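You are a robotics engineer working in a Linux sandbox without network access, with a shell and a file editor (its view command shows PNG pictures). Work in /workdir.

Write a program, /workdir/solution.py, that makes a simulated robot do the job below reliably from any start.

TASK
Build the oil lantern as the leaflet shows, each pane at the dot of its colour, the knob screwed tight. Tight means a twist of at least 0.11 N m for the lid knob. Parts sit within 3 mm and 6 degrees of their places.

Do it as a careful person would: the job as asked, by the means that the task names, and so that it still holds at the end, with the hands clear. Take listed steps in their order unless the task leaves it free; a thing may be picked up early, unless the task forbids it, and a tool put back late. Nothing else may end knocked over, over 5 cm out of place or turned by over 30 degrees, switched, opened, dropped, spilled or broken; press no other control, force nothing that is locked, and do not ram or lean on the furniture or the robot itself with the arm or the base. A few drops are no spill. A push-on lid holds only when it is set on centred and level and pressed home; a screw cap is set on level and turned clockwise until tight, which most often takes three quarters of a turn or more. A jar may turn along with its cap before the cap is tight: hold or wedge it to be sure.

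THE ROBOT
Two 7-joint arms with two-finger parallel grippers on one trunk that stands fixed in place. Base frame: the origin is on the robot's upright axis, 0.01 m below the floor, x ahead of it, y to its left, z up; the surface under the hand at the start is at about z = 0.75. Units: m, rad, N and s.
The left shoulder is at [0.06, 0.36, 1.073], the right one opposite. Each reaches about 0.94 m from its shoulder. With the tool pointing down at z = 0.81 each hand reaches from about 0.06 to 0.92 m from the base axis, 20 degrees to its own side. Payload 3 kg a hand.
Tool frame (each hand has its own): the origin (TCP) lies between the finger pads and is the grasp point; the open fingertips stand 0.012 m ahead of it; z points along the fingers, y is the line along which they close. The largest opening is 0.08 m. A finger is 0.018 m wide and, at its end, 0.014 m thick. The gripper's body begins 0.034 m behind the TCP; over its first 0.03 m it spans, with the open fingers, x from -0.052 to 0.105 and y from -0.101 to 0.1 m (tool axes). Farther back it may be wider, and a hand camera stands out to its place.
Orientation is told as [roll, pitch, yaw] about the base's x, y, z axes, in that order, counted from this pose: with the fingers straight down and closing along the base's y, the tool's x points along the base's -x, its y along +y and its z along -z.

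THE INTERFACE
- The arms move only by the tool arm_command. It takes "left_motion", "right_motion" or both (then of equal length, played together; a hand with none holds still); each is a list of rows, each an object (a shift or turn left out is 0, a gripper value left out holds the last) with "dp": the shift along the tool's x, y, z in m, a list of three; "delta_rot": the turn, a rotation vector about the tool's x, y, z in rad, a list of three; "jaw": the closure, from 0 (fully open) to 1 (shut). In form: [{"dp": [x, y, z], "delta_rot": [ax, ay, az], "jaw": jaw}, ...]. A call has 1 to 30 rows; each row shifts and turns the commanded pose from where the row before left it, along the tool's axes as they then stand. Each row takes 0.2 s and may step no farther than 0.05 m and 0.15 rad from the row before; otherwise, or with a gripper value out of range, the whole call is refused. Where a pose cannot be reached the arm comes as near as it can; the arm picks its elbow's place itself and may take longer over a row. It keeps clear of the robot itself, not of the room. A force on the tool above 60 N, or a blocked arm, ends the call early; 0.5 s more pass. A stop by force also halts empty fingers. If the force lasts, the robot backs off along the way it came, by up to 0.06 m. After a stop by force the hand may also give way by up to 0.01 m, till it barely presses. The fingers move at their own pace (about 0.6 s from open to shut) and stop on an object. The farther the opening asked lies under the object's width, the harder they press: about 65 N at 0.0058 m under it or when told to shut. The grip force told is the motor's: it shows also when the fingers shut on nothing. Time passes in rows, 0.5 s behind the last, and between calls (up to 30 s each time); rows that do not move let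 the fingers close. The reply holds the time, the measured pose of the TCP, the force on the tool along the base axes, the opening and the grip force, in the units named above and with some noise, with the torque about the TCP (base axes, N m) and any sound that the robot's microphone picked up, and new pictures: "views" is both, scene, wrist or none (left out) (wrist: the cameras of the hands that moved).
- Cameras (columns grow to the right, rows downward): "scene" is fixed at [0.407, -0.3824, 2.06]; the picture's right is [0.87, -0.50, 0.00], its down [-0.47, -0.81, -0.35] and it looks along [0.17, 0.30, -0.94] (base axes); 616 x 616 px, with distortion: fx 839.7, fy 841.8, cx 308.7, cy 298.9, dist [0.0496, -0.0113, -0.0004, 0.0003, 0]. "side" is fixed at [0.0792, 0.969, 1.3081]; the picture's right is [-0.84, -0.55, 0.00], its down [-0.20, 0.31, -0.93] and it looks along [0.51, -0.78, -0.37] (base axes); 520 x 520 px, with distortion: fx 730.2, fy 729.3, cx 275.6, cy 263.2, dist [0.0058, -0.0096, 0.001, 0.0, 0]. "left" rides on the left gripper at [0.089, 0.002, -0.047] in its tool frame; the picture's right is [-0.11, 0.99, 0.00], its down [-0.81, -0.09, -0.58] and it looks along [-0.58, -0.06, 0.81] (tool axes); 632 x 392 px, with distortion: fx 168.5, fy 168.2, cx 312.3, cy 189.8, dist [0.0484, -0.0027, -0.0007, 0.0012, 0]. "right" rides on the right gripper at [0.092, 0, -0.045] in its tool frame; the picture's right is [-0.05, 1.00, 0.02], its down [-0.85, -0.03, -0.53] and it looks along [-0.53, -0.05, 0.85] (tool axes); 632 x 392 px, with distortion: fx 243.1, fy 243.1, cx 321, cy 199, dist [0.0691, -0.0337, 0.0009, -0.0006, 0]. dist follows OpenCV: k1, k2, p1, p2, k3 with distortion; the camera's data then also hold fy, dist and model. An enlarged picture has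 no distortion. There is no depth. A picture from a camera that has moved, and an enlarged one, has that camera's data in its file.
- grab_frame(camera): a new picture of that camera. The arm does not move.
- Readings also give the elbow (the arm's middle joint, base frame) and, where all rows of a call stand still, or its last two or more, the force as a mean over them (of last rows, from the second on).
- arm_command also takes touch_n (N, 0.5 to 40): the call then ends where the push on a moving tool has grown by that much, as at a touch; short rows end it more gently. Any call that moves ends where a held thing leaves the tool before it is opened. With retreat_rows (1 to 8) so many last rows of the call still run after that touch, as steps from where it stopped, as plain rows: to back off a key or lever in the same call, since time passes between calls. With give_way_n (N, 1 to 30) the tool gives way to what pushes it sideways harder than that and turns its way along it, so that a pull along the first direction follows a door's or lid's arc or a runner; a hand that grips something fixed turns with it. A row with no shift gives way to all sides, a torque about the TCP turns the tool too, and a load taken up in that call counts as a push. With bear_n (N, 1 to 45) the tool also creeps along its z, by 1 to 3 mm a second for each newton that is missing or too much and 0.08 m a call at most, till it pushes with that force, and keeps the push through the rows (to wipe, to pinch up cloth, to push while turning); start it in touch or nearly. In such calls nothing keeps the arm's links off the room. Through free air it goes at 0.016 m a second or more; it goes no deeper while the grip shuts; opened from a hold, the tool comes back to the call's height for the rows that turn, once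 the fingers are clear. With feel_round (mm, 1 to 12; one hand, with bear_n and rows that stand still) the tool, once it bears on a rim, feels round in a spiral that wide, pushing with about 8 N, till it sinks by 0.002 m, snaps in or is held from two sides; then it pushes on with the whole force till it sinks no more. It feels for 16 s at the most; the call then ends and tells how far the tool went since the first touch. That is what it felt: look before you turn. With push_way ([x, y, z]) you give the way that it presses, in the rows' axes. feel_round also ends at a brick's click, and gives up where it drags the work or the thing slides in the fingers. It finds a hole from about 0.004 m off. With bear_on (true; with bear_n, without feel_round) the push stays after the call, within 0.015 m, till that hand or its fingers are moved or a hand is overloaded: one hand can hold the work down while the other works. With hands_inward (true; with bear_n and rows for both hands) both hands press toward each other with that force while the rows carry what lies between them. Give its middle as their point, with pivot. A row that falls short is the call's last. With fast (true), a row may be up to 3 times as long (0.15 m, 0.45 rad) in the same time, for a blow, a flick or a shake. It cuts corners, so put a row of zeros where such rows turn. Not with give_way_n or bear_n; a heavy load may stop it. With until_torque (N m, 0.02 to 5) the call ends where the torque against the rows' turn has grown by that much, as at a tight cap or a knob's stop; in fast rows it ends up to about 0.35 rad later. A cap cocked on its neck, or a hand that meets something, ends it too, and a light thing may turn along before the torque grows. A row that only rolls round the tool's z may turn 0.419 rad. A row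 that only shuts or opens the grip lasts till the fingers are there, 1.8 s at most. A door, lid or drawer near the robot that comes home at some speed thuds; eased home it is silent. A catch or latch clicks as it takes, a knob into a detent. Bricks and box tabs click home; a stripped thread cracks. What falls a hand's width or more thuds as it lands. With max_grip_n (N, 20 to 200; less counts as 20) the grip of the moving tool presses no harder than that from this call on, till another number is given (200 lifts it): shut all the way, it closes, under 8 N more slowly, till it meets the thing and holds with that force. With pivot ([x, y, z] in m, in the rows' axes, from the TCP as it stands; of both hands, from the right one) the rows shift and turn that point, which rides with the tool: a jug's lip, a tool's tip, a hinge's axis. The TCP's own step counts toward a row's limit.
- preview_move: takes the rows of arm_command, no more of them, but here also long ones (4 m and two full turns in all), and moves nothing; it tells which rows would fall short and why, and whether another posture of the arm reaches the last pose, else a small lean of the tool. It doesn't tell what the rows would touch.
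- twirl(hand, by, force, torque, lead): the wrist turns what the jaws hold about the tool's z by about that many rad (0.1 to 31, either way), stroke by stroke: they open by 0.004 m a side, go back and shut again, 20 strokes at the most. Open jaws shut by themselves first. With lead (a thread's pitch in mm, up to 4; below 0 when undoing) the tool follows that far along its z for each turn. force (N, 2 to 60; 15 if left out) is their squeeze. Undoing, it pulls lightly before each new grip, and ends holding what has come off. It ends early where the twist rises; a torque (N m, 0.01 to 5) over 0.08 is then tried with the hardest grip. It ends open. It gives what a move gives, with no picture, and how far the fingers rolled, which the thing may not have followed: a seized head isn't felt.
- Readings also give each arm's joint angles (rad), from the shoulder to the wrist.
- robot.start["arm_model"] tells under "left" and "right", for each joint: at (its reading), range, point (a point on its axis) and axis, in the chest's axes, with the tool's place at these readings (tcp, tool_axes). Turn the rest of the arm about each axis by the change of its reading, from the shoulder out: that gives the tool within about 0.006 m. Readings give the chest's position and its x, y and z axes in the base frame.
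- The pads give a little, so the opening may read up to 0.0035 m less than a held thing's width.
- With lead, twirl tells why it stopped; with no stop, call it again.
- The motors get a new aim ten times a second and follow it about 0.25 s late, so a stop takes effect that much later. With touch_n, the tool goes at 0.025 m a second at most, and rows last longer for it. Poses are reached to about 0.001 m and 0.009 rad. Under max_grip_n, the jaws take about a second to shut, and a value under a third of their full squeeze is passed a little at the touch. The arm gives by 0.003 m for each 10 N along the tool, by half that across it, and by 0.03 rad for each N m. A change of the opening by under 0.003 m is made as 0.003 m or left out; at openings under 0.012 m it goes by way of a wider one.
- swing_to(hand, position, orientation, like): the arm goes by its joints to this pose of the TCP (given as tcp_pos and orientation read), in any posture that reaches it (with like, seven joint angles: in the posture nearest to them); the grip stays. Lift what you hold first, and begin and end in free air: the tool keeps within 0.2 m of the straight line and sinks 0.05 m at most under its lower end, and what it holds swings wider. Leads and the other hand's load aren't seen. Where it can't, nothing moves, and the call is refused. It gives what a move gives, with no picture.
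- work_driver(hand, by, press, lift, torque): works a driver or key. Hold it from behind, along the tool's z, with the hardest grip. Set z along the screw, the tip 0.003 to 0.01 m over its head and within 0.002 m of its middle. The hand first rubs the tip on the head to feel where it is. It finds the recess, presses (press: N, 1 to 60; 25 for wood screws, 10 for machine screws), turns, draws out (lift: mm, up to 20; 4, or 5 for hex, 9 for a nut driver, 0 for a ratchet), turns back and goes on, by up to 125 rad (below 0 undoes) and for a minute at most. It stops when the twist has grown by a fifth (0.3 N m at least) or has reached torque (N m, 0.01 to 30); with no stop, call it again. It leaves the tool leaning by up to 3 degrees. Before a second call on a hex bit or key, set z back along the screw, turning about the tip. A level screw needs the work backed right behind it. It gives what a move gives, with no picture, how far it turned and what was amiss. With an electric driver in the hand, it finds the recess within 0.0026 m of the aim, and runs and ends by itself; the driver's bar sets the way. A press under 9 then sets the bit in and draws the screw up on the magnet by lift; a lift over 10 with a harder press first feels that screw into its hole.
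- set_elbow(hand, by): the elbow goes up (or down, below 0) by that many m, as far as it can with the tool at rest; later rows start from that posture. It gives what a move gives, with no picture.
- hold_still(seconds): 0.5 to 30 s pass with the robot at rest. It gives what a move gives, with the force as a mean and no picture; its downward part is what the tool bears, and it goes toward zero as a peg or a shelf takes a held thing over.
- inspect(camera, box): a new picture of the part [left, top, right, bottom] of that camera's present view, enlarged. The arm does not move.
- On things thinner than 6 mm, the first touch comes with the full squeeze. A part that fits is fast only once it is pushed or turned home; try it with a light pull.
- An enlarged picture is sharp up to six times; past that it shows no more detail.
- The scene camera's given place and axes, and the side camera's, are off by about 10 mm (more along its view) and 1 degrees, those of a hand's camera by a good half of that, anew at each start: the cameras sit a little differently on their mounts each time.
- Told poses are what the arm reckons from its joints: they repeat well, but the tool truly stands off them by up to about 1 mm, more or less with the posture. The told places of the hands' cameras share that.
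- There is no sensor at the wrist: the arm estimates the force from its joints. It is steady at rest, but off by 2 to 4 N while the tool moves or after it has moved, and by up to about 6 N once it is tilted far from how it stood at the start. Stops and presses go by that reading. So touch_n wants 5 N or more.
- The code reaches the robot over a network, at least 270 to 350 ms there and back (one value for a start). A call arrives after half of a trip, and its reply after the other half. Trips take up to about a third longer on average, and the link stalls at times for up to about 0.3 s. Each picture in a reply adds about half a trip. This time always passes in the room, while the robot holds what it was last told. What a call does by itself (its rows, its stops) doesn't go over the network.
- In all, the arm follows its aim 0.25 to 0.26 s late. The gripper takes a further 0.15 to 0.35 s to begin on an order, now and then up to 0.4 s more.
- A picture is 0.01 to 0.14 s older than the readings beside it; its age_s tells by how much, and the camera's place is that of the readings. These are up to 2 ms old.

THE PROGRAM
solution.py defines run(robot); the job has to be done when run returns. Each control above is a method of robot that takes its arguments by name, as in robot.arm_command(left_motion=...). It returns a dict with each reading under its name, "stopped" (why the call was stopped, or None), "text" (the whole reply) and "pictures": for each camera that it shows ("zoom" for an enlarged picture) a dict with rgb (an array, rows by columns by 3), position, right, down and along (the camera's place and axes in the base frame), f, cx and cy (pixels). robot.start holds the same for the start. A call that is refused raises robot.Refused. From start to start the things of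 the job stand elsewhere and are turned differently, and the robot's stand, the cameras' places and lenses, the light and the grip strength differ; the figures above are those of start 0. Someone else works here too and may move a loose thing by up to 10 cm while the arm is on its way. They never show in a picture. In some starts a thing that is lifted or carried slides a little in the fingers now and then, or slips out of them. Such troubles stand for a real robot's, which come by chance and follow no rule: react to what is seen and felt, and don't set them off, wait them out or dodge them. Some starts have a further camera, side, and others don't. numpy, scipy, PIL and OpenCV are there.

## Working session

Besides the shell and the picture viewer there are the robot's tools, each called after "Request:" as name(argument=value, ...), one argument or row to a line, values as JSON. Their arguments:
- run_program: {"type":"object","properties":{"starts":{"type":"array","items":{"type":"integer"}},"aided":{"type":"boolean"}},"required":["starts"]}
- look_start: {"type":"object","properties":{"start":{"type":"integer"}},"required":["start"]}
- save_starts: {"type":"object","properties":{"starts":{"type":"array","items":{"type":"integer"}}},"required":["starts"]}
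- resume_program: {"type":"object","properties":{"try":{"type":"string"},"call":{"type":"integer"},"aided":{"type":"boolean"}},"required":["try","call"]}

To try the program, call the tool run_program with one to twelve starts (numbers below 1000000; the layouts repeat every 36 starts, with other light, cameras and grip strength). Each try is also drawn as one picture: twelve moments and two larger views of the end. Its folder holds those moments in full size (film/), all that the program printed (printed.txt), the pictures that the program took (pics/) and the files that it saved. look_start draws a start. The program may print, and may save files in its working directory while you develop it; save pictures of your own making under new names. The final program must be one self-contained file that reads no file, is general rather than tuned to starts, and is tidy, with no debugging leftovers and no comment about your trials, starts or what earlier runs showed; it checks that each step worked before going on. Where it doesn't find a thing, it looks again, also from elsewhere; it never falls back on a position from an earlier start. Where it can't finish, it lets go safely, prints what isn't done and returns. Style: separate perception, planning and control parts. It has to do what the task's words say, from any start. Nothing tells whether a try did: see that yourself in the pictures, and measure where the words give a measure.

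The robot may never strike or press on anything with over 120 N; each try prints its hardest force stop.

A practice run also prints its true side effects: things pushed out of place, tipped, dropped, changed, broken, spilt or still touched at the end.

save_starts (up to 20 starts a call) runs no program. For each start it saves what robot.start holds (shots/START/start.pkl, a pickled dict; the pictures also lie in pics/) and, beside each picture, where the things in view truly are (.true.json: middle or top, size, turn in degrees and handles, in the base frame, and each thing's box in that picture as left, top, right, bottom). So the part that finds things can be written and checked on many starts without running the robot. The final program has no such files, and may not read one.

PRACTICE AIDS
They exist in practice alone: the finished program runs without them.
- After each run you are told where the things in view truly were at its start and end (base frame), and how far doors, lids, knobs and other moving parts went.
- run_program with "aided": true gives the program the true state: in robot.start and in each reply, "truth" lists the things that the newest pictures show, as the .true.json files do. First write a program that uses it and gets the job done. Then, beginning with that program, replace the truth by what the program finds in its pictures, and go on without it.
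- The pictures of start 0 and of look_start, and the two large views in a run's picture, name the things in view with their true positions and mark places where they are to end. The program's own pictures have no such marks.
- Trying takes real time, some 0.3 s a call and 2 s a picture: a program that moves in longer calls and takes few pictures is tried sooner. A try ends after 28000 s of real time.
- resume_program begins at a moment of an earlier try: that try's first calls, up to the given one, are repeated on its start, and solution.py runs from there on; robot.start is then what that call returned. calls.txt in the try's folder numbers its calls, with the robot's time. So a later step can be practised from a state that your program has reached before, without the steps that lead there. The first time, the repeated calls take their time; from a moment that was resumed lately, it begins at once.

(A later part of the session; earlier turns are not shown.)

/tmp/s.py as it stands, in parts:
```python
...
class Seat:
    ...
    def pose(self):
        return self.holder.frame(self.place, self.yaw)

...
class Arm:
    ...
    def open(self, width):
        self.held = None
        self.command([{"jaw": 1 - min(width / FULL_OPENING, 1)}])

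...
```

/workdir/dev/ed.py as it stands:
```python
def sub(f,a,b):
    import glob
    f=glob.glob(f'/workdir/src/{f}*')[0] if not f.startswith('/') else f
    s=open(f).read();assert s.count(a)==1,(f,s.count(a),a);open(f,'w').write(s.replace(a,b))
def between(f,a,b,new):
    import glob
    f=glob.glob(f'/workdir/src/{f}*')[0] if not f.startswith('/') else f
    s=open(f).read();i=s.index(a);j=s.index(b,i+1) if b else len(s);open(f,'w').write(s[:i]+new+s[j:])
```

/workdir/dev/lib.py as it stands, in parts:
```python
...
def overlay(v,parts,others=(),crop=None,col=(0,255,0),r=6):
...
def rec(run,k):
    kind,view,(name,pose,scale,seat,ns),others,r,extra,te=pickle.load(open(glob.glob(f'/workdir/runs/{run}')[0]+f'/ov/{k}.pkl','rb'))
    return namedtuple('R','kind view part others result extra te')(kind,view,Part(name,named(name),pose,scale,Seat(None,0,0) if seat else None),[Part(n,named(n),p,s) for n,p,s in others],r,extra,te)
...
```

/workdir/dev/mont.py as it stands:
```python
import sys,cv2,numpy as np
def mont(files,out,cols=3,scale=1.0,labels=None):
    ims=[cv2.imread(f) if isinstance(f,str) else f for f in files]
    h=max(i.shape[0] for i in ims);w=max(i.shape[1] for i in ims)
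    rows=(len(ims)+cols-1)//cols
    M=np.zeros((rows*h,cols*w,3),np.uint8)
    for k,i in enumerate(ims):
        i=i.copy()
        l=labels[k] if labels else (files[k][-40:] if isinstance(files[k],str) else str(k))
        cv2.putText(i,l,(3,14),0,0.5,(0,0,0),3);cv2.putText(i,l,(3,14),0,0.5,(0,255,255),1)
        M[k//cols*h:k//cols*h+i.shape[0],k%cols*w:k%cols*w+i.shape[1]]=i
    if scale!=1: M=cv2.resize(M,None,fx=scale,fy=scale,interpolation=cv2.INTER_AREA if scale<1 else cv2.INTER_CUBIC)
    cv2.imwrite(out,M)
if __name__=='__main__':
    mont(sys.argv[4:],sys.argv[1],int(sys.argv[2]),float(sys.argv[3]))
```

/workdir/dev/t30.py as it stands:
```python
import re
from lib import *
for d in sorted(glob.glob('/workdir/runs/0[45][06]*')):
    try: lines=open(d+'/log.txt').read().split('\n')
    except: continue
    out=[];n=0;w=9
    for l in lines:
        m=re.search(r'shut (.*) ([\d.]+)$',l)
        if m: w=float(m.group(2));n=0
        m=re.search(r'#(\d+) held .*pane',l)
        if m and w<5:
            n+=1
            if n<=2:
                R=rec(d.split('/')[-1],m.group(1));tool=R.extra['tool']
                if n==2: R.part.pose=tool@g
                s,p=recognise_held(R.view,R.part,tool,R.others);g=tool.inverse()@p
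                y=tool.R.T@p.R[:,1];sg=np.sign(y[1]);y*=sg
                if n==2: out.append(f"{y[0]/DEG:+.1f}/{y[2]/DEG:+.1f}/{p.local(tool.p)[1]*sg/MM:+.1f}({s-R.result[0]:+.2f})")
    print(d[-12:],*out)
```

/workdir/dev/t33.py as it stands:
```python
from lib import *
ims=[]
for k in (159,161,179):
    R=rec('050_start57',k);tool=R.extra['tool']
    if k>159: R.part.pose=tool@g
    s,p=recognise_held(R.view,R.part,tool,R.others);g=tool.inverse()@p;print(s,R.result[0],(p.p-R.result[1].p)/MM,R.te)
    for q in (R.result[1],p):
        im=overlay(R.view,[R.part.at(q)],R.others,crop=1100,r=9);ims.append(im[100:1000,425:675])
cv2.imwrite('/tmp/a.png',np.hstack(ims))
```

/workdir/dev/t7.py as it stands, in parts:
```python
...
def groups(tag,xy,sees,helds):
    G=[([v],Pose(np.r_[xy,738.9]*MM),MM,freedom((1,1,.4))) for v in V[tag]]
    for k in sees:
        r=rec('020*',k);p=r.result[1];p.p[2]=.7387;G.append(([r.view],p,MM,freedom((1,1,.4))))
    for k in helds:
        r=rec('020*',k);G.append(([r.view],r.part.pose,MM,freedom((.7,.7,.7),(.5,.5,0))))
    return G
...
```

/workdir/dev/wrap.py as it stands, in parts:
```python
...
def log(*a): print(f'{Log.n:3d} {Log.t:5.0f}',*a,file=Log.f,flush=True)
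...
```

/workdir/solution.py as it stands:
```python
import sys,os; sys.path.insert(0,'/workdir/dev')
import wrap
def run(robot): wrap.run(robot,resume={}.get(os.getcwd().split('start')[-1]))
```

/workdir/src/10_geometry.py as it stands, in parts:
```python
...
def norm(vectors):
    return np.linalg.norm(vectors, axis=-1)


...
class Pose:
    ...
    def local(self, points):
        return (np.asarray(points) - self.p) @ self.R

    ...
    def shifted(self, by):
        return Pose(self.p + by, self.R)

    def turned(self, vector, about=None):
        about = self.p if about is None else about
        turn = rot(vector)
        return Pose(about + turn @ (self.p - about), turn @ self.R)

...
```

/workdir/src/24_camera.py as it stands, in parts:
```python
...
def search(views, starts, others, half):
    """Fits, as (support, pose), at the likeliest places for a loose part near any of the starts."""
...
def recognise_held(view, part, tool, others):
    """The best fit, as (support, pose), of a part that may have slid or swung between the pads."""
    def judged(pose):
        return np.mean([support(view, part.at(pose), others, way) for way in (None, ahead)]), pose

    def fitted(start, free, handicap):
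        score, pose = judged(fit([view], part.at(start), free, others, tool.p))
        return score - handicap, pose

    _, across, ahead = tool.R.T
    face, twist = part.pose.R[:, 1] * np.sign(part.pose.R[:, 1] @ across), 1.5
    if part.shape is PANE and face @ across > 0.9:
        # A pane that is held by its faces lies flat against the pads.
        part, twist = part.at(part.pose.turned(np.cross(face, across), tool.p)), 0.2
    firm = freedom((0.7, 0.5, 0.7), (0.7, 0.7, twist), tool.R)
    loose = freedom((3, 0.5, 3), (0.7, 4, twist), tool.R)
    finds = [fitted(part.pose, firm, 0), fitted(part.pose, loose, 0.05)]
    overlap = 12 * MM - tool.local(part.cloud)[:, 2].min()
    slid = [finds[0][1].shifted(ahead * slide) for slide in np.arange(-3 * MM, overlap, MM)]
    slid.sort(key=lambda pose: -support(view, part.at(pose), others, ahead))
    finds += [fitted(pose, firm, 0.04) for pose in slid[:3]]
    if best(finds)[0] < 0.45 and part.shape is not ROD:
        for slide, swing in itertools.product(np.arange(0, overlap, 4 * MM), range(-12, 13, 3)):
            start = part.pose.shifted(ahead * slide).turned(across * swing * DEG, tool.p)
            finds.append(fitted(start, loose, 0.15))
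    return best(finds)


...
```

View /tmp/a.png

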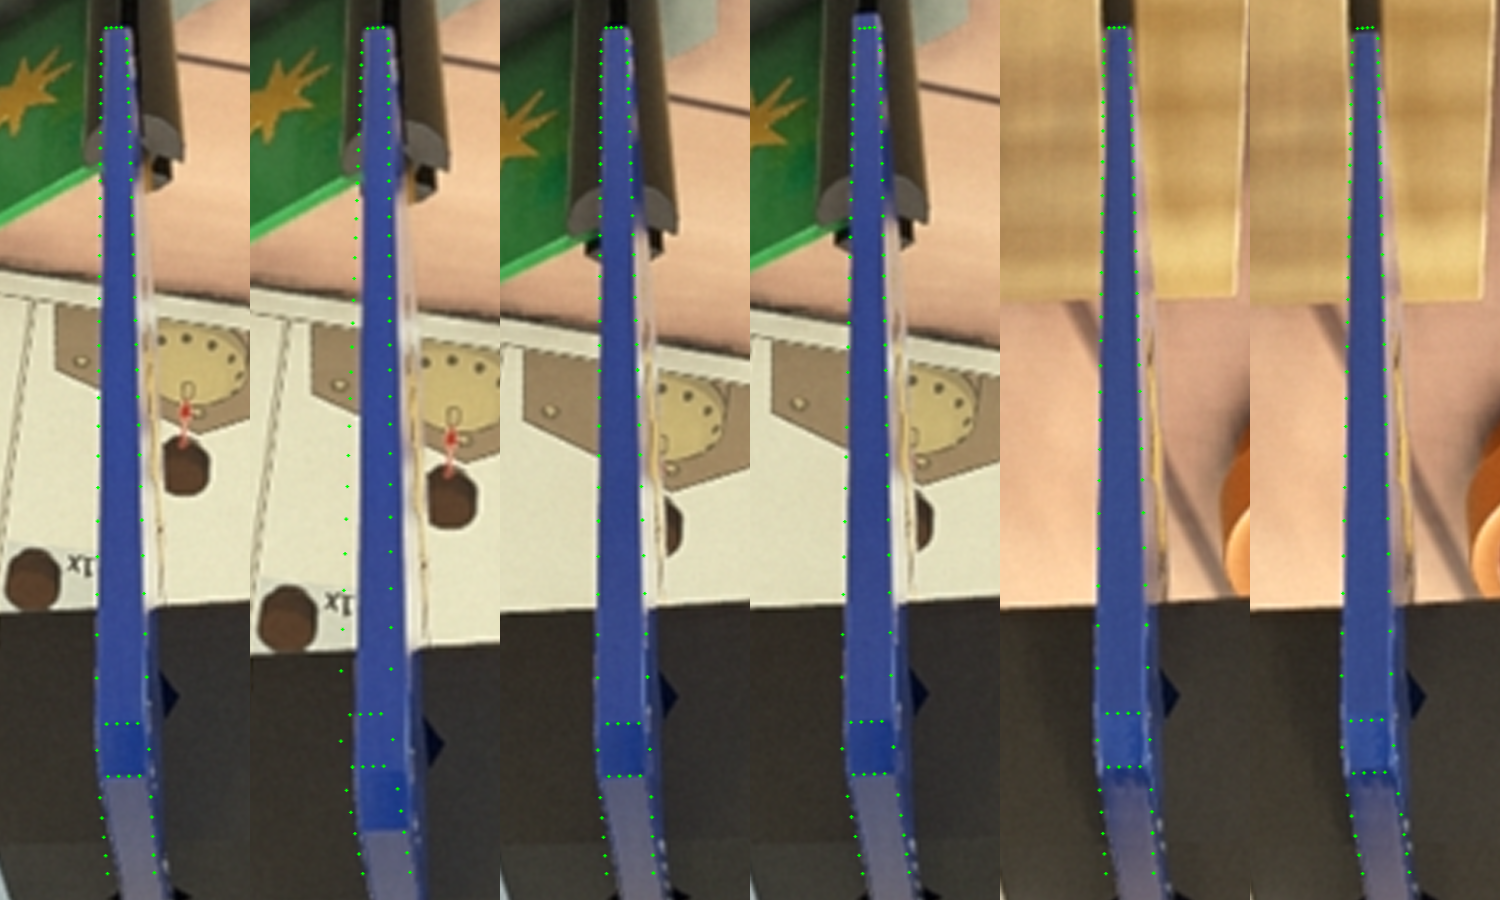

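```bash
cd /workdir/dev; python - <<'E'
from ed import *
sub('24','''        # A pane that is held by its faces lies flat against the pads.
        part, twist = part.at(part.pose.turned(np.cross(face, across), tool.p)), 0.2
''','''        # A pane that is held by its faces lies flat and midway between the pads.
        flat = part.pose.turned(np.cross(face, across), tool.p)
        part, twist = part.at(flat.shifted(-across * tool.local(flat.p)[1])), 0.2
''')
E
python t33.py; python t34.py; python t30.py
```

```text
0.7528651692364077 0.7050426427639276 [-0.368  1.497 -0.013] true[-0.5 -0.8  0.3]
0.7873870375040194 0.7691669933263268 [-0.438  1.529 -0.022] true[ 0.1 -0.5  0.6]
0.6257103238759717 0.640094524522989 [-1.525  0.513 -0.235] true[ 1.3  0.4 -0.7]
20 176 see [0.39 0.57 0.91 0.16 0.7  0.91 0.16 0.7 ] [ 0.001  0.001 -0.   ]
20 188 see [0.75 0.9  1.38 0.38 0.6  1.37 0.4  0.6 ] [0.019 0.018 0.004]
20 207 see [0.75 0.84 3.72 0.21 0.31 0.65 0.07 0.36] [-4.537 -0.264 -0.058]
56 183 see [0.52 0.76 1.2  0.1  0.9  1.2  0.1  0.9 ] [0. 0. 0.]
56 196 see [0.58 0.71 0.88 1.1  0.2  0.87 1.1  0.2 ] [0.012 0.004 0.004]
57 159 held [0.71 0.75 0.71 0.63 0.3  0.64 0.64 0.29] [ 0.071  1.54  -0.011]
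57 161 held [0.77 0.79 0.07 0.5  0.6  0.02 0.82 0.57] [ 0.078  1.588 -0.033]
57 323 see [0.83 0.82 0.36 0.35 0.   1.62 0.3  0.05] [ 1.961 -0.018 -0.05 ]
59 196 held [0.62 0.75 0.3  0.74 0.1  0.27 0.09 0.11] [-0.025  0.769 -0.011]
held 82 
 [[0.544 0.553 0.022 0.016 0.001 0.025 0.018 0.013]
 [0.676 0.706 0.311 0.288 0.305 0.311 0.253 0.33 ]
 [0.769 0.78  0.935 0.674 0.899 0.908 0.634 0.895]
 [0.886 0.886 4.475 1.63  1.783 4.498 1.63  1.789]]
see 126 
 [[0.595 0.714 0.029 0.015 0.    0.019 0.031 0.003]
 [0.861 0.868 0.375 0.266 0.5   0.386 0.27  0.501]
 [0.916 0.917 0.904 0.628 0.999 0.874 0.668 0.993]
 [0.969 0.969 3.715 1.227 1.499 1.642 1.151 1.501]]
/040_start75
046_start144 +0.0/-0.1/+0.1(-0.01) +0.0/+0.7/+0.0(-0.01) +0.0/-0.0/+0.1(+0.03) +0.0/+0.1/+0.1(+0.01) +0.0/-0.0/+0.1(+0.02) +0.0/+0.0/+0.2(+0.02) +0.0/+0.0/+0.2(+0.01) +0.0/+0.1/+0.2(-0.02) +0.0/-0.0/+0.2(-0.02)
046_start145 -0.0/-0.0/-0.1(+0.02) -0.0/+0.0/-0.1(-0.02) -0.0/+0.1/-0.0(+0.04) -0.0/-0.1/-0.1(+0.01) -0.0/+0.1/-0.0(+0.00) -0.0/-0.1/-0.1(+0.01)
046_start147 +0.0/+0.1/-0.0(+0.01) +0.0/+0.1/+0.0(-0.02) +0.0/+0.0/-0.0(-0.02) -0.0/+0.0/+0.0(+0.02) +0.0/+0.1/+0.0(+0.02) +0.0/+0.1/-0.0(-0.03)
046_start148 -0.0/-0.2/-0.1(+0.01) -0.0/-0.1/-0.1(+0.02) -0.0/-0.0/-0.2(+0.03) -0.0/-0.1/-0.2(+0.02) -0.0/+0.0/-0.2(+0.02) -0.0/-0.0/-0.1(+0.02)
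046_start151 -0.0/-0.1/-0.1(+0.03) -0.0/+0.1/-0.0(+0.00) -0.0/-0.1/-0.2(+0.02) -0.0/-0.0/-0.1(+0.01) -0.0/-0.1/-0.1(-0.00) -0.0/+0.0/-0.1(-0.01)
046_start153 -0.0/-0.1/-0.2(+0.00) -0.0/-0.1/-0.2(+0.02) -0.0/-0.1/-0.2(+0.00) +0.0/+0.1/+0.1(+0.05) -0.0/-0.3/-0.0(+0.05) +0.0/+0.0/+0.1(+0.11)
046_start154 -0.0/-0.0/+0.0(+0.06) -0.0/-0.0/+0.0(+0.06) -0.0/-0.1/+0.1(+0.04) +0.0/-0.0/+0.0(-0.02) +0.0/+0.1/+0.0(+0.03) +0.0/-0.0/+0.1(+0.01)
046_start155 -0.0/-0.1/-0.6(-0.01) -0.0/-0.1/-0.6(+0.00) -0.0/-0.1/-0.6(-0.01) +0.0/+0.1/+0.2(+0.02) -0.0/-0.2/-0.5(-0.01) -0.0/-0.2/-0.6(+0.00)
046_start156 -0.0/-0.2/-0.5(-0.00) -0.0/+0.1/-0.1(+0.03) -0.0/+0.1/-0.2(-0.00) -0.0/+0.2/-0.2(+0.01) -0.0/-0.3/-0.5(+0.05) -0.0/-0.1/-0.2(-0.03)
046_start158 -0.0/-0.1/-0.5(-0.02) -0.0/+0.0/-0.5(+0.03) -0.0/-0.0/-0.5(-0.00) -0.0/-0.1/-0.5(+0.02) -0.0/-0.0/-0.5(+0.02) -0.0/+0.1/-0.6(-0.02)
046_start162 -0.0/-0.1/-0.1(+0.03) -0.0/-0.1/-0.1(+0.03) -0.0/-0.2/-0.1(-0.01) -0.0/-0.0/-0.1(-0.02) -0.0/-0.1/-0.1(+0.00) -0.0/-0.1/-0.0(+0.05)
046_start163 -0.0/-0.1/-0.2(+0.02) -0.0/-0.1/-0.2(+0.01) -0.0/-0.1/-0.2(+0.03) +0.0/+0.1/+0.1(+0.03) -0.0/-0.1/-0.2(-0.02) -0.0/+0.1/-0.2(+0.01)
/050_start20 -0.0/+0.2/-0.1(+0.05) -0.0/+0.1/-0.1(+0.01) -0.0/-0.0/-0.2(+0.01) -0.0/-0.2/-0.1(+0.02) -0.0/-0.1/-0.3(+0.07) -0.0/-0.0/-0.1(+0.00)
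/050_start23 +0.0/-0.0/+0.1(+0.04) +0.0/+0.0/+0.1(+0.09) +0.0/-0.0/+0.1(+0.04) +0.0/-0.0/+0.1(+0.02) +0.0/+0.0/+0.1(+0.01) +0.0/+0.0/+0.1(+0.03)
/050_start56 -0.0/-0.0/-0.0(+0.01) -0.0/-0.1/-0.0(+0.00) +0.0/-0.0/+0.0(+0.01) +0.0/-0.0/+0.0(+0.02) -0.0/-0.2/-0.1(+0.01) +0.0/-0.0/+0.0(+0.02)
/050_start57 -0.0/+0.1/-0.2(+0.03) -0.0/-0.1/-0.3(+0.02) -0.0/+0.1/-0.2(-0.00) -0.0/-0.1/-0.4(+0.02) -0.0/+0.0/-0.1(-0.02) -0.0/-0.2/-0.3(-0.02) -0.0/-0.1/-0.3(+0.03)
/050_start58 +0.0/-0.0/+0.0(-0.02) +0.0/+0.0/+0.1(-0.01) -0.0/-0.2/-0.1(-0.05) +0.0/+0.1/+0.1(+0.03) +0.0/-0.2/+0.0(+0.01) -0.0/-0.2/+0.0(-0.02)
/050_start59 -0.0/-0.1/-0.0(+0.01) -0.0/-0.1/-0.1(+0.01) -0.0/-0.1/-0.0(-0.00) +0.0/-0.1/-0.0(+0.00) -0.0/-0.1/-0.1(+0.05) -0.0/-0.1/-0.1(+0.13)
```

```bash
cd /workdir/dev; grep -h "held.*pane.*true" ../runs/050*/log.txt | python -c "
import sys,re,numpy as np
for l in sys.stdin:
    e=np.array(re.search(r'true\[(.*?)\]',l).group(1).split(),float)
    if np.linalg.norm(e)>2.2: print(l.strip())
" | head -20; awk '$1>=560 && $1<=595' ../runs/050_start20/log.txt | cut -c1-150;  awk '$1>=440 && $1<=480' ../runs/050_start23/log.txt | cut -c1-150
```

```text
575  1100   #209 held orange pane 0.47 d[0.1 0.  2. ] r[-0.1  0.   0.6] true[ 1.6 -3.9  1.8] 0.1s
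578  1104   #211 held orange pane 0.50 d[-0.  -0.1 -0.1] r[-0.1  0.  -0. ] true[ 2. -4.  1.] 0.1s
583  1111   #213 held orange pane 0.50 d[-0.1 -0.   0. ] r[-0.   0.1  0. ] true[ 2.2 -4.   1.1] 0.1s
588  1118   #215 held orange pane 0.50 d[ 0.  -0.1 -0.1] r[-0. -0. -0.] true[ 1.3 -3.3  1.6] 0.1s
614  1324   #237 held blue pane 0.74 d[-0.1 -0.6  3. ] r[-0.1  0.  -0. ] true[1.4 0.3 2.2] 0.2s
630  1364   #243 held blue pane 0.75 d[0. 0. 0.] r[-0. -0. -0.] true[ 1.8  1.8 -0.3] 0.2s
635  1371   #245 held blue pane 0.75 d[0.  0.  0.1] r[-0. -0. -0.] true[1.9 2.  0. ] 0.2s
705  1546   #269 held blue pane 0.59 d[ 0.  -0.2 -0.1] r[-0.1 -0.   0. ] true[ 1.9  1.5 -1. ] 0.2s
561  1074   #203 see pane rack 0.63 d[-0.2 -0.   0.1] r[-0.  0. -0.]  0.1s
562  1074   #204 see orange pane 0.88 d[ 0.9 -0.  -0.2] r[ 0.1 -0.2  0.1] true[ 0.6  0.5 -0.4] 0.4s
562  1074 PLACED orange pane [ 0.9 -0.  -0.2] pane rack
562  1074 ---
562  1074 PLAN orange pane right cost 1.5 w2.8 tilt 0 roll 0.6 at [ 0.699 -0.197  0.755] -> base 0.0s
564  1084    elbow [0.2921, -0.3261, 1.3001]
565  1084   #205 see pane rack 0.79 d[ 0.  -0.8 -0. ] r[-0.   0.   0.1]  0.1s
566  1084   #206 see orange pane 0.74 d[-0.9  0.1 -0. ] r[-0.2  0.1  0.2] true[-0.2 -0.1 -0.4] 1.7s
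567  1089    reached [ 0.6 -0.1  0.6] [0.  0.2 0. ]
568  1089   #207 see orange pane 0.75 d[ 0.6 -3.7  0.1] r[-0.2 -0.1 -0.4] true[ 0.4 -3.7 -0.3] 0.4s
569  1091    settle [ 0.6 -0.6  0.8] [-0.1  0.1 -0.1]
570  1093    reached [ 0.8 -0.5  0.9] [-0.2  0.1 -0. ]
571  1095    shut orange pane 3.0
574  1100   #208 see base 0.84 d[ 0.7 -1.5  0.1] r[-0.  -0.   0.2]  0.1s
575  1100   #209 held orange pane 0.47 d[0.1 0.  2. ] r[-0.1  0.   0.6] true[ 1.6 -3.9  1.8] 0.1s
576  1104    reached [0.3 0.2 0.2] [-0.1 -0.1 -0.2]
577  1104   #210 see base 0.86 d[0.2 0.1 0. ] r[-0. -0.  0.]  0.1s
578  1104   #211 held orange pane 0.50 d[-0.  -0.1 -0.1] r[-0.1  0.  -0. ] true[ 2. -4.  1.] 0.1s
579  1106    settle [0.  0.  0.3] [-0.2 -0.1 -0.2]
580  1109    ! right [0.7251, -0.0214, 0.9211] [1.2, 0.6, 4.2] 0.0031 stopped in row 11 (right hand): touch
580  1109    touched [ 0.8 -0.3 86.5] [-0.2 -0.1 -0.2]
582  1111   #212 see base 0.85 d[ 0. -0.  0.] r[-0. -0. -0.]  0.1s
583  1111   #213 held orange pane 0.50 d[-0.1 -0.   0. ] r[-0.   0.1  0. ] true[ 2.2 -4.   1.1] 0.1s
584  1114    settle [0.4 0.2 0.1] [0.2 0.2 0.3]
585  1117    ! right [0.7246, -0.021, 0.9212] [0.4, 0.5, 2.9] 0.0031 stopped in row 12 (right hand): touch
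585  1117    touched [ 0.7 -0.6 86.6] [0.2 0.2 0.3]
587  1118   #214 see base 0.84 d[-0.1  0.1  0. ] r[-0. -0. -0.]  0.1s
588  1118   #215 held orange pane 0.50 d[ 0.  -0.1 -0.1] r[-0. -0. -0.] true[ 1.3 -3.3  1.6] 0.1s
589  1121    settle [-0.   0.1 -0.2] [-0.2 -0.  -0.2]
591  1130    ! right [0.7254, -0.0225, 0.8388] [-0.1, -1.5, 1.5] 0.0031 stopped in row 8 (right hand): touch
591  1130    touched [ 1.  -0.9  4.1] [-0.1  0.1 -0.2]
592  1131    settle [-0.3  0.1 -0.3] [-0.1  0.  -0.1]
595  1135   #216 see base 0.93 d[-0.4  0.3  0.1] r[-0.  -0.  -0.1]  0.1s
440   827   #169 see base 0.91 d[-0.6  0.  -0.2] r[-0.  0.  0.]  0.1s
441   827   #170 held yellow pane 0.65 d[-0.2  0.1  0.2] r[ 0.   0.1 -0.6] true[ 0.8 -0.1  0.1] 0.1s
442   831    reached [0.5 0.2 0.9] [ 0.2  0.2 -0.4]
443   831   #171 see base 0.90 d[-0.   0.2 -0.1] r[-0.  0.  0.]  0.1s
444   831   #172 held yellow pane 0.65 d[-0.2  0.2  0. ] r[0.1 0.1 0.3] true[0.3 0.2 0.4] 0.2s
445   833    settle [ 0.4 -0.1  1. ] [ 0.3  0.3 -0.1]
447   843    reached [ 0.8 -0.1  3. ] [ 0.   0.  -0.1]
450   846    settle [0.7 0.1 1.4] [ 0.   0.  -0.1]
453   849   #173 see base 0.88 d[ 0.1 -0.4  0.2] r[ 0. -0. -0.]  0.1s
454   849   #174 see yellow pane 0.96 d[ 0.6 -0.1  0.1] r[0.1 0.  0.3] true[-0.4 -0.8  1.2] 0.0s
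454   849 PLACED yellow pane [ 0.6 -0.1  0.1] base
454   849 ---
454   849 PLAN orange pane right cost 2.2 w2.8 tilt 0 roll 0.7 at [ 0.784 -0.176  0.736] -> base 0.1s
456   854   #175 see pane rack 0.82 d[0.1 0.  0. ] r[-0. -0. -0.]  0.1s
457   854   #176 see orange pane 0.89 d[-0.1  0.1  0.1] r[ 0. -0.  0.] true[-0.  -0.7  0.7] 0.4s
458   859    reached [ 0.3 -0.5  1. ] [ 0.1 -0.2  0. ]
459   859   #177 see orange pane 0.87 d[-0.1 -0.1  0.1] r[-0. -0. -0.] true[-0.1 -0.7  0.7] 0.1s
460   860    settle [ 0.4 -0.5  1. ] [ 0.1 -0.2 -0.1]
461   862    reached [ 0.3 -0.2  0.6] [ 0.1 -0.2 -0.1]
462   864    shut orange pane 2.9
463   865    ! right [0.7842, -0.1759, 0.843] [-2.8, 1.1, -2.5] 0.0 stopped in row 4 (right hand): the held thing left the tool; the commanded pose is
463   865 TROUBLE advance the orange pane is not where it was
463   865 ---
469   878   #178 side orange pane 0.70 d[ 0.5 -0.5 -0.1] r[ 0.2  0.1 -0.1] true[ 0.9  0.3 -0.2] 1.2s
469   878   #179 side orange pane 0.70 d[ 0.5 -0.5 -0.1] r[ 0.2  0.1 -0.1] true[ 0.9  0.3 -0.2] 1.2s
469   878   #180 side orange pane 0.70 d[ 0.5 -0.5 -0.1] r[ 0.2  0.1 -0.1] true[ 0.9  0.3 -0.2] 1.2s
469   878 ROUND orange pane True True [ 0.785 -0.176  0.735] 0 [0.52, 0.1, 0.15, 0.24, 0.29, 0.7, 0.36, 0.23, 0.34, 0.42] 1s
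469   878 PLAN green pane right cost 3.1 w2.8 tilt 0 roll 0.7 at [ 0.82  -0.168  0.735] -> base 0.2s
471   887   #181 see pane rack 0.78 d[-0.2 -0.4  0.5] r[-0.   0.  -0.1]  0.1s
472   887   #182 see green pane 0.84 d[-0.2  0.3  0.1] r[ 0.  -0.   0.1] true[0.5 0.4 0.5] 0.4s
473   891    reached [ 0.5 -0.1  0.6] [0.1 0.1 0.2]
474   891   #183 see green pane 0.88 d[-0.2  0.2  0.1] r[ 0.  -0.  -0.1] true[0.2 0.6 0.5] 0.1s
475   893    settle [ 0.6 -0.3  0.3] [0.1 0.1 0.4]
476   895    reached [0.3 0.3 0.3] [0.1 0.1 0.4]
477   897    shut green pane 2.9
480   901   #184 see base 0.85 d[ 0.6 -0.2 -0.2] r[-0.  0. -0.]  0.1s
```

```bash
cd /workdir/dev; cat > t35.py <<'E'
import re
from lib import *
import wrap
rng=np.random.default_rng(0);rows=[]
for d in sorted(glob.glob('/workdir/runs/050*')+glob.glob('/workdir/runs/046*15?')):
    n=0
    for l in open(d+'/log.txt'):
        m=re.search(r'shut (.*) ([\d.]+)$',l)
        if m: w=float(m.group(2));n=0
        m=re.search(r'#(\d+) held \w+ pane',l)
        if m:
            n+=1
            if n!=2 or w>5: continue
            R=rec(d.split('/')[-1],m.group(1));tool=R.extra['tool'];x,y,z=tool.R.T
            s0,p0=recognise_held(R.view,R.part.at(R.result[1]),tool,R.others);out=[(p0.p-R.result[1].p)@x/MM]
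            if abs(out[0])>0.7: print(d[-3:],m.group(1),R.result[0],s0,out)
            for dx,dz,sw in ((3,0,0),(-4,0,0),(0,5,0),(0,0,3),(0,0,-5),(2,4,2)):
                s,p=recognise_held(R.view,R.part.at(p0.shifted((x*dx-z*dz)*MM).turned(y*sw*DEG,tool.p)),tool,R.others)
                out.append((p.p-p0.p)@x/MM)
            rows.append(out)
rows=abs(np.array(rows));print(len(rows),(rows>1).mean(0),np.median(rows,0))
E
time python t35.py
```

```text
73 [0.    0.877 0.904 0.    0.959 0.986 0.986] [0.036 2.983 3.88  0.018 3.734 6.278 4.275]
real	1m8.368s
user	1m8.193s
sys	0m0.360s
```

```bash
cd /workdir; python - <<'E'
import re,glob,numpy as np
for f in sorted(glob.glob('runs/0*/log.txt')):
    if f<'runs/020': continue
    tilt=None
    for l in open(f):
        m=re.search(r'PLAN .* w([\d.]+) tilt (\d+)',l)
        if m: w,tilt=m.groups()
        m=re.search(r'held (.*?) ([\d.]+) d\[(.*?)\] r\[(.*?)\](.*)',l)
        if m:
            d=np.array(m.group(3).split(),float);r=np.array(m.group(4).split(),float)
            if np.linalg.norm(d)>2.6 and float(m.group(2))>0.55 and tilt and int(tilt)<55: print(f[5:-8],l.split()[0],m.group(1),'w',w,'tilt',tilt,m.group(2),d,r,m.group(5))
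E
```

```text
022_start1 130 candle w 35.7 tilt 0 0.83 [ 0.1  0.4 -4.8] [ 1.3 -0.4 -0. ]  true[ 0.  -0.6  2.1] 0.8s
022_start1 531 blue pane w 2.8 tilt 0 0.59 [-2.9 14.3  6.1] [12.7  2.7 -0.3]  true[ 0.4 -4.1  8.3] 0.9s
022_start1 542 blue pane w 2.8 tilt 0 0.63 [  1.7 -16.5 -14.1] [-12.5  -1.4  -0.9]  true[ 1.1 -7.4 -6.4] 0.8s
022_start1 602 orange pane w 49.3 tilt 0 0.76 [6.  0.7 0.4] [ 0.7 -4.6 -0.3]  true[-2.1  0.9  1.2] 0.8s
022_start10 330 post w 18.4 tilt 0 0.58 [  0.1   0.5 -15.4] [ 0.2 -0.  -0.1]  true[ 1.2  0.9 -0.8] 1.5s
022_start5 113 dish w 52.1 tilt 0 0.79 [ 0.1  0.6 -4.1] [ 0.6 -0.2 -0. ]  true[ 0.1  0.5 -0.2] 1.2s
022_start5 262 dish w 52.1 tilt 0 0.77 [ 0.3  0.9 -4.7] [ 0.7 -0.4 -0. ]  true[-0.  -0.4  0.2] 1.4s
029_start0 408 purple pane w 2.8 tilt 0 0.80 [-0.2 -0.2  2.8] [-0.1  0.   0.1]  true[-1.5 -1.3  2.8] 0.1s
029_start13 503 crown w 37.6 tilt 0 0.86 [-0.6  1.  -7.7] [-0.2  0.6  0.7]  true[-0.2  0.4  0.6] 0.2s
030_start15 375 blue pane w 2.8 tilt 0 0.69 [-0.1 -0.1  3.1] [-0.   0.1 -0. ]  true[ 0.5 -0.1  3. ] 0.1s
030_start15 784 orange pane w 2.8 tilt 2 0.76 [ 0.6 -0.1  2.6] [-0.  0.  0.]  true[-0.1 -1.1  2.1] 0.1s
030_start15 798 orange pane w 2.8 tilt 2 0.61 [-0.  -0.2 -2.8] [-0. -0.  0.]  true[ 0.   0.  -0.9] 0.1s
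033_start40 195 post w 18.4 tilt 0 0.57 [ -0.   -0.3 -23. ] [-0.2 -0.2 -0.2]  true[ 0.6 -0.2 -0.2] 0.3s
043_start82 572 post w 18.2 tilt 45 0.64 [ 0.2  0.4 -2.8] [ 1.5 -0.   0.1]  true[-0.3  0.6 -2.4] 0.2s
043_start82 597 post w 18.2 tilt 45 0.60 [3.1 0.3 0.3] [ 0.1 -1.7  0.1]  true[1.4 0.3 0. ] 0.2s
043_start82 738 post w 18.2 tilt 45 0.58 [2.3 1.7 0.2] [ 0.8 -1.1 -0. ]  true[1.1 0.9 0.9] 0.2s
046_start153 213 candle w 35.7 tilt 0 0.84 [ 0.1 -0.  -5. ] [-0. -0.  0.]   0.1s
050_start56 248 post w 18.4 tilt 8 0.56 [  1.8   2.3 -22.3] [-0.2 -0.2  0.2]  true[ 1.3  2.  -1.3] 0.3s
050_start57 614 blue pane w 2.8 tilt 0 0.74 [-0.1 -0.6  3. ] [-0.1  0.  -0. ]  true[1.4 0.3 2.2] 0.2s
050_start57 952 bowl w 54.1 tilt 0 0.76 [-0.3  0.5 -4.7] [ 0.4 -0.  -0. ]   0.2s
```

```bash
cd /workdir; awk '$1>=232 && $1<=285' runs/050_start56/log.txt | cut -c1-150
```

```text
235   502   #87 see post rack 0.70 d[ 1.   1.5 -0.2] r[-0.  -0.   0.4]  0.2s
236   502   #88 see post 0.80 d[-0.2  0.6  0. ] r[ 0.2 -0.   9.4] true[0.  1.1 0. ] 0.7s
236   502 PLAN post right cost 1.6 w18.4 tilt 8 roll -0.9 at [0.651 0.169 0.77 ] -> base 0.1s
238   507   #89 see post rack 0.68 d[ 0.3 -0.  -0. ] r[ 0.  -0.  -0.4]  0.2s
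239   507   #90 see post 0.74 d[ 0.6 -0.6  0. ] r[-0.1 -0.1 -0. ] true[0.6 0.7 0. ] 0.6s
240   511    reached [-0.3 -0.1 -0.6] [ 0.1  0.1 -0.1]
241   511   #91 see post 0.73 d[ 0.1 -0.   0.1] r[-0.1  0.  -0.1] true[0.7 0.8 0.2] 0.2s
242   513    settle [-0.3 -0.2 -0.6] [0.1 0.1 0.1]
243   516    reached [-0.3 -0.5 -0.1] [0.1 0.1 0.1]
244   517    shut post 18.2
247   522   #92 see base 0.88 d[0.6 0.7 0.3] r[-0.  0.  0.]  0.1s
248   522   #93 held post 0.56 d[  1.8   2.3 -22.3] r[-0.2 -0.2  0.2] true[ 1.3  2.  -1.3] 0.3s
249   528    reached [-0.4  1.2  0.4] [-0.3 -0.1 -0. ]
250   528   #94 see base 0.88 d[-0.2 -0.   0.3] r[-0.  0.  0.]  0.1s
251   528   #95 held post 0.64 d[-0.3 -0.1  0.1] r[-0.   0.2 -0.1] true[ 0.8  1.6 -0.9] 0.2s
252   530    settle [0.1 0.4 0.5] [-0.3  0.1 -0.1]
253   533    reached [-0.1  0.6  1.5] [-0.1 -0.3 -0.1]
254   534    settle [-0.1  0.3 -0.3] [-0.2 -0.4 -0.1]
257   537   #96 see base 0.90 d[ 0.2 -0.2  0.1] r[-0.  0. -0.]  0.1s
258   537   #97 see post 0.75 d[ 0.   0.5 -0.2] r[ 0.4 -0.3  0.1] true[0.7 0.1 1. ] 0.0s
258   537 PLACED post [ 0.   0.5 -0.2] base
258   537 ---
258   537 PLAN post left cost 0.9 w18.4 tilt 8 roll 1.4 at [0.631 0.215 0.769] -> base 0.1s
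261   549   #98 see post rack 0.69 d[-0.4 -1.2 -0.1] r[-0.   0.   0.6]  0.2s
262   549   #99 see post 0.80 d[0.2 0.1 0. ] r[-0.1 -0.3 50.8] true[-0.1 -0.4 -0.1] 0.6s
262   549 PLAN post left cost 1.3 w18.4 tilt 8 roll 0.2 at [0.631 0.214 0.769] -> base 0.1s
264   556    elbow [0.2399, 0.3619, 1.3459]
265   556   #100 see post rack 0.68 d[-0.  -0.5  0.1] r[ 0.  -0.  -0.2]  0.1s
266   556   #101 see post 0.75 d[ 0.4  0.1 -0.1] r[-0.3  0.   0.4] true[ 0.3 -0.4 -0.1] 0.6s
267   559    reached [0.2 0.2 0.5] [ 0.3 -0.1  0.2]
268   559   #102 see post 0.74 d[0.  0.1 0.1] r[-0.  -0.   0.1] true[ 0.3 -0.3 -0. ] 0.2s
269   561    settle [0.2 0.1 0.6] [ 0.3 -0.   0.1]
270   564    reached [ 0.6 -0.3 -0.6] [ 0.3 -0.   0.1]
271   566    shut post 18.2
274   570   #103 see base 0.94 d[-0.6 -0.8 -0.3] r[ 0. -0. -0.]  0.1s
275   570   #104 held post 0.66 d[0.2 0.1 0.6] r[ 0.1  0.  -0.1] true[ 0.1 -0.2  0. ] 0.3s
276   577    reached [ 0.9 -0.5  0.5] [ 0.2 -0.   0. ]
277   577   #105 see base 0.87 d[-0.   0.2  0.1] r[-0. -0. -0.]  0.1s
278   577   #106 held post 0.71 d[-0.3  0.3  0. ] r[0.2 0.2 0. ] true[-0.2  0.   0.5] 0.3s
281   582    settle [ 0.8 -0.4  0.3] [-0.1 -0.   0.1]
282   584    ! left [0.7993, 0.0586, 0.8468] [-1.4, 1.5, 1.0] 0.0189 stopped in row 9 (left hand): touch
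282   584    touched [ 0.8 -0.1 14.2] [-0.1  0.1  0.1]
284   586   #107 see base 0.86 d[-0.1 -0.  -0. ] r[-0. -0.  0.]  0.1s
285   586   #108 held post 0.70 d[-0.1  0.1  0. ] r[ 0.1  0.1 -0. ] true[-0.3  0.   0. ] 0.3s
```

```bash
cd /workdir/dev; cp ../src/24_camera.py /tmp/24.bak; python - <<'E'
from ed import *
sub('24','''    _, across, ahead = tool.R.T
''','''    aside, across, ahead = tool.R.T
''')
sub('24','''    slid = [finds[0][1].shifted(ahead * slide) for slide in np.arange(-3 * MM, overlap, MM)]
''','''    slid = [finds[0][1].shifted(ahead * slide) for slide in np.arange(-3 * MM, overlap, MM)]
    slid += [part.pose.shifted(aside * slide) for slide in np.arange(-5, 5.1, 0.5) * MM]
''')
E
time python t35.py; python t34.py
```

```text
73 [0.    0.014 0.014 0.014 0.589 1.    0.986] [0.036 0.229 0.223 0.018 1.164 6.484 4.23 ]
20 176 see [0.39 0.57 0.91 0.16 0.7  0.91 0.16 0.7 ] [ 0.001  0.001 -0.   ]
20 188 see [0.75 0.9  1.38 0.38 0.6  1.37 0.4  0.6 ] [0.019 0.018 0.004]
20 207 see [0.75 0.84 3.72 0.21 0.31 0.65 0.07 0.36] [-4.537 -0.264 -0.058]
20 209 held [0.47 0.57 4.2  0.49 1.78 0.14 0.24 0.33] [-4.312  0.264 -2.106]
20 211 held [0.5  0.51 4.48 0.15 0.98 0.17 0.15 1.09] [-4.284  0.393 -2.065]
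56 183 see [0.52 0.76 1.2  0.1  0.9  1.2  0.1  0.9 ] [0. 0. 0.]
56 196 see [0.58 0.71 0.88 1.1  0.2  0.87 1.1  0.2 ] [0.012 0.004 0.004]
57 159 held [0.71 0.75 0.71 0.63 0.3  0.64 0.64 0.29] [ 0.071  1.54  -0.011]
57 161 held [0.77 0.79 0.07 0.5  0.6  0.02 0.82 0.57] [ 0.078  1.588 -0.033]
57 323 see [0.83 0.82 0.36 0.35 0.   1.62 0.3  0.05] [ 1.961 -0.018 -0.05 ]
59 196 held [0.62 0.75 0.3  0.74 0.1  0.27 0.09 0.11] [-0.025  0.769 -0.011]
held 82 
 [[0.544 0.578 0.022 0.016 0.001 0.025 0.018 0.021]
 [0.676 0.705 0.311 0.288 0.305 0.301 0.246 0.323]
 [0.769 0.776 0.935 0.674 0.899 0.737 0.634 0.867]
 [0.886 0.886 4.475 1.63  1.781 1.306 1.63  1.199]]
see 126 
 [[0.595 0.714 0.029 0.015 0.    0.019 0.031 0.003]
 [0.861 0.868 0.375 0.266 0.5   0.386 0.27  0.501]
 [0.916 0.917 0.904 0.628 0.999 0.874 0.668 0.993]
 [0.969 0.969 3.715 1.227 1.499 1.642 1.151 1.501]]
real	1m19.765s
user	1m19.535s
sys	0m0.412s
```

```bash
cd /workdir/dev; cat > t36.py <<'E'
import re
from lib import *
import wrap
N=0
for d in sorted(glob.glob('/workdir/runs/'+sys.argv[1])):
    n=0
    for l in open(d+'/log.txt'):
        if 'shut' in l: n=0
        m=re.search(r'#(\d+) held',l)
        if m:
            n+=1
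            if n>3: continue
            R=rec(d.split('/')[-1],m.group(1));tool=R.extra['tool'];N+=1
            s,p=recognise_held(R.view,R.part,tool,R.others)
            if s<R.result[0]-0.08 or norm(p.p-R.result[1].p)>0.7*MM: print(d[-3:],m.group(1),R.part.name,round(R.result[0],2),round(s,2),(p.p-R.result[1].p)@tool.R/MM,R.te)
print(N)
E
(python t36.py '046*1[45]?' > /tmp/o1 &  python t36.py '050*' > /tmp/o2; wait); cat /tmp/o1 /tmp/o2; cat res.sh; cat drop.py
```

```text
144 184 blue pane 0.51 0.55 [ 1.778  0.481 -1.1  ] 
147 68 candle 0.37 0.35 [ 1.158  0.367 -0.782] 
147 71 candle 0.34 0.34 [-0.921  0.044  0.138] 
151 93 post 0.45 0.43 [ 0.257 -0.13  -0.929] 
151 121 post 0.58 0.58 [-0.441 -0.028  0.866] 
151 169 red pane 0.56 0.61 [ 3.458  0.798 -2.022] 
156 90 cup 0.31 0.38 [-4.058 -0.049 -0.023] 
158 198 blue pane 0.69 0.71 [-0.042  0.712  0.031] 
422
t20 209 orange pane 0.47 0.57 [-4.315 -0.265  2.099] true[ 1.6 -3.9  1.8]
t57 159 blue pane 0.71 0.75 [-0.071  1.54   0.009] true[-0.5 -0.8  0.3]
t57 161 blue pane 0.77 0.79 [-0.051  1.58   0.025] true[ 0.1 -0.5  0.6]
t57 163 blue pane 0.79 0.81 [-0.076  1.577  0.031] true[ 0.2 -1.3  0.5]
t58 208 bowl 0.69 0.62 [ 0.6   -0.273 -0.505] 
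t59 194 blue pane 0.66 0.75 [ 0.004 -0.745  0.016] true[-0.2 -0.9 -0. ]
t59 196 blue pane 0.62 0.75 [-0.027 -0.769  0.004] true[-0.  -0.8 -0.1]
248
# res.sh [run call]...   (resume point chosen by start number)
python - "$@" <<'F'
import sys
a=sys.argv[1:];R={r.split('start')[1]:(r,int(c)) for r,c in zip(a[::2],a[1::2])}
open('/workdir/solution.py','w').write(f"""import sys,os; sys.path.insert(0,'/workdir/dev')
import wrap
def run(robot): wrap.run(robot,resume={R}.get(os.getcwd().split('start')[-1]))
""")
F
import wrap as W,os
from wrap import L,np
def run(robot,picks=None,resume=None):
    rng=np.random.default_rng(int(os.getcwd().split('start')[-1])+int(os.getcwd().split('/')[-1][:3])*100);count={};done=set()
    picks=picks or {(n,int(k)) for n in('post','pane') for k in rng.choice(6,3,False)}|{(n,0) for n in rng.choice(['dish','cup','candle','crown','bowl','lid','knob'],3,False)}
    f=L.Body.go_over
    def g(body,arm,pose,width=None):
        part=arm.held
        if part and part not in done:
            done.add(part);kind=part.name.split()[-1];count[kind]=count.get(kind,-1)+1
            if (kind,count[kind]) in picks:
                room=L.Room(body.world,part);route=room.route(arm.bulk(),arm.aim,room.hover(arm.bulk(),pose))
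                rows=sum((L.rows_between(a,b,.045) for a,b in zip([arm.aim,*route],route)),[]);k=int((rng.uniform(1,4.5)-2.3)/.2)
                if k<0: rows=[{},{},{}]+rows
                rows[min(max(k,0),len(rows)-1)]['jaw']=max(0,1-(arm.width+.008)/.08);rows=rows[:max(k,0)+4]
                arm.held=None;arm.command(rows);arm.aim=arm.pose;part.pose=arm.pose@arm.grip.inverse();W.log('TROUBLE x DROP',part.name,'row',k);e=L.Lost(part);e.told=1;raise e
        return f(body,arm,pose,width)
    L.Body.go_over=g
    def assemble(b):
        fails=0
        while not b.finished and fails<8:
            try: b.persist(b.advance)
            except L.Trouble as e:
                fails+=1;w=b.world
                bad=w.missing[:1] or [p for ws in b.undone()[:1] for p,_ in ws][:1]
                W.log('TROUBLE x FAILED',[p.name for p in bad])
                if any(a.held for a in b.body.arms.values()): raise
                for p in bad:
                    for s in b.steps: s.pop(p,None)
                    if p in w.missing: w.missing.remove(p);w.kit.remove(p)
                    if p.name in('cup','crown','bowl','lid','knob'):
                        if p.name!='cup': return
                        b.steps[2].clear()
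        b.body.park()
    L.Builder.assemble=assemble;L.Builder.TRIES=4;L.Builder.tighten=lambda b:setattr(b,'finished',True)
    W.run(robot,resume=resume,job=assemble if resume else None)
```

```bash
cd /workdir/dev; grep -B9 -A12 "#169 " ../runs/046_start151/log.txt | cut -c1-130;  grep -B8 -A8 "#90 " ../runs/046_start156/log.txt | cut -c1-130; cat > t33.py <<'E'
from lib import *
ims=[]
for run,k in (('046_start151',169),('046_start156',90),('046_start144',184)):
    R=rec(run,k);tool=R.extra['tool']
    s,p=recognise_held(R.view,R.part,tool,R.others)
    ims.append(np.vstack([overlay(R.view,[R.part.at(q)],R.others,crop=500,r=8) for q in (R.result[1],p)]))
cv2.imwrite('/tmp/a.png',np.hstack(ims))
E
python t33.py
```

```text
420   780 PLAN red pane right cost 2.0 w2.8 tilt 0 roll 0.6 at [ 0.455 -0.388  0.747] -> base 0.3s
422   785   #165 see pane rack 0.71 d[ 0.3 -0.2  0.2] r[0. 0. 0.]  0.2s
423   785   #166 see red pane 0.80 d[-0.2 -0.  -0. ] r[-0.  -0.   0.1]  0.4s
424   789    reached [ 0.3  0.3 -0.5] [ 0.1 -0.3  0.2]
425   789   #167 see red pane 0.80 d[ 1.6  3.7 -0.1] r[ 0.1 -0.3 -0.6]  0.1s
426   791    settle [ 0.4 -0.1 -0.1] [-0.1  0.1  0.2]
427   793    reached [ 0.1  0.6 -0.6] [-0.1  0.1  0.2]
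428   795    shut red pane 2.9
431   799   #168 see base 0.87 d[-0.2 -0.1 -0.1] r[-0.  0. -0.]  0.1s
432   799   #169 held red pane 0.56 d[ 0.6 -0.1 -2. ] r[-0.  -0.2 -1.3]  0.1s
433   802    reached [-0.3  0.2 -0.3] [-0.   0.1  0. ]
434   802   #170 see base 0.88 d[-0.1  0.1 -0.1] r[-0.  0.  0.]  0.1s
435   802   #171 held red pane 0.59 d[ 0. -0. -0.] r[ 0.   0.1 -0.2]  0.2s
436   805    settle [-0.1  0.1 -0. ] [ 0.   0.2 -0.2]
438   814    ! right [0.5615, -0.2573, 0.8289] [1.7, 2.8, -0.1] 0.0029 stopped in row 7 (right hand): touch
438   814    touched [0.2 1.  0.8] [ 0.6 -0.2 -0.1]
440   816    settle [ 0.   0.4 -0.4] [0.1 0.  0.2]
443   819   #172 see base 0.89 d[ 0.   0.1 -0. ] r[-0. -0. -0.]  0.1s
444   819   #173 see red pane 0.73 d[-0.7  0.3  0. ] r[-0.  -0.1  0.9]  0.0s
444   819 PLACED red pane [-0.7  0.3  0. ] base
444   819 ---
444   819 PLAN purple pane right cost 2.0 w2.8 tilt 0 roll 0.6 at [ 0.488 -0.396  0.747] -> base 0.2s
227   645 PLAN cup left cost 5.6 w43.9 tilt 45 roll 0.9 at [0.44  0.309 0.756] -> table 3.7s
229   656   #87 see cup 0.74 d[-0.6  0.2  0. ] r[-0.  -0.  -0.1]  0.1s
230   661    reached [-0.2 -0.4  0.4] [-0.1  0.  -0.1]
231   661   #88 see cup 0.73 d[ 0.1 -0.2 -0.1] r[-0.  -0.   0.1]  0.1s
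234   665    settle [-0.3 -0.2  0.5] [-0.1  0.  -0.1]
236   670    shut cup 43.1
239   677   #89 held cup 0.34 d[ 0.  -7.3 -7.7] r[-4.8  0.   0. ]  1.3s
240   685    reached [ 0.3 -0.8  0.2] [ 0.  -0.3  0.1]
241   685   #90 held cup 0.31 d[ 0. -0. -0.] r[-0.   0.   0.1]  1.1s
244   690    settle [ 0.2 -1.1 -0.4] [ 0.  -0.1  0.1]
245   692    ! left [0.4495, 0.3158, 0.7632] [0.5, 0.7, -0.1] 0.0464 stopped in row 6 (left hand): touch
245   692    touched [ 0.2 -0.4  1.3] [-0.1 -0.1 -0.3]
248   695    settle [-0.1  0.  -0.1] [ 0.  -0.1  0.2]
251   698   #91 see cup 0.19 d[ 0.1  0.3 -0.1] r[0. 0. 0.]  0.1s
252   698   #92 see cup 0.18 d[0.4 0.3 0. ] r[-0.  0.  0.]  0.1s
252   698 TROUBLE put the cup is not where it was
252   698 ---
```

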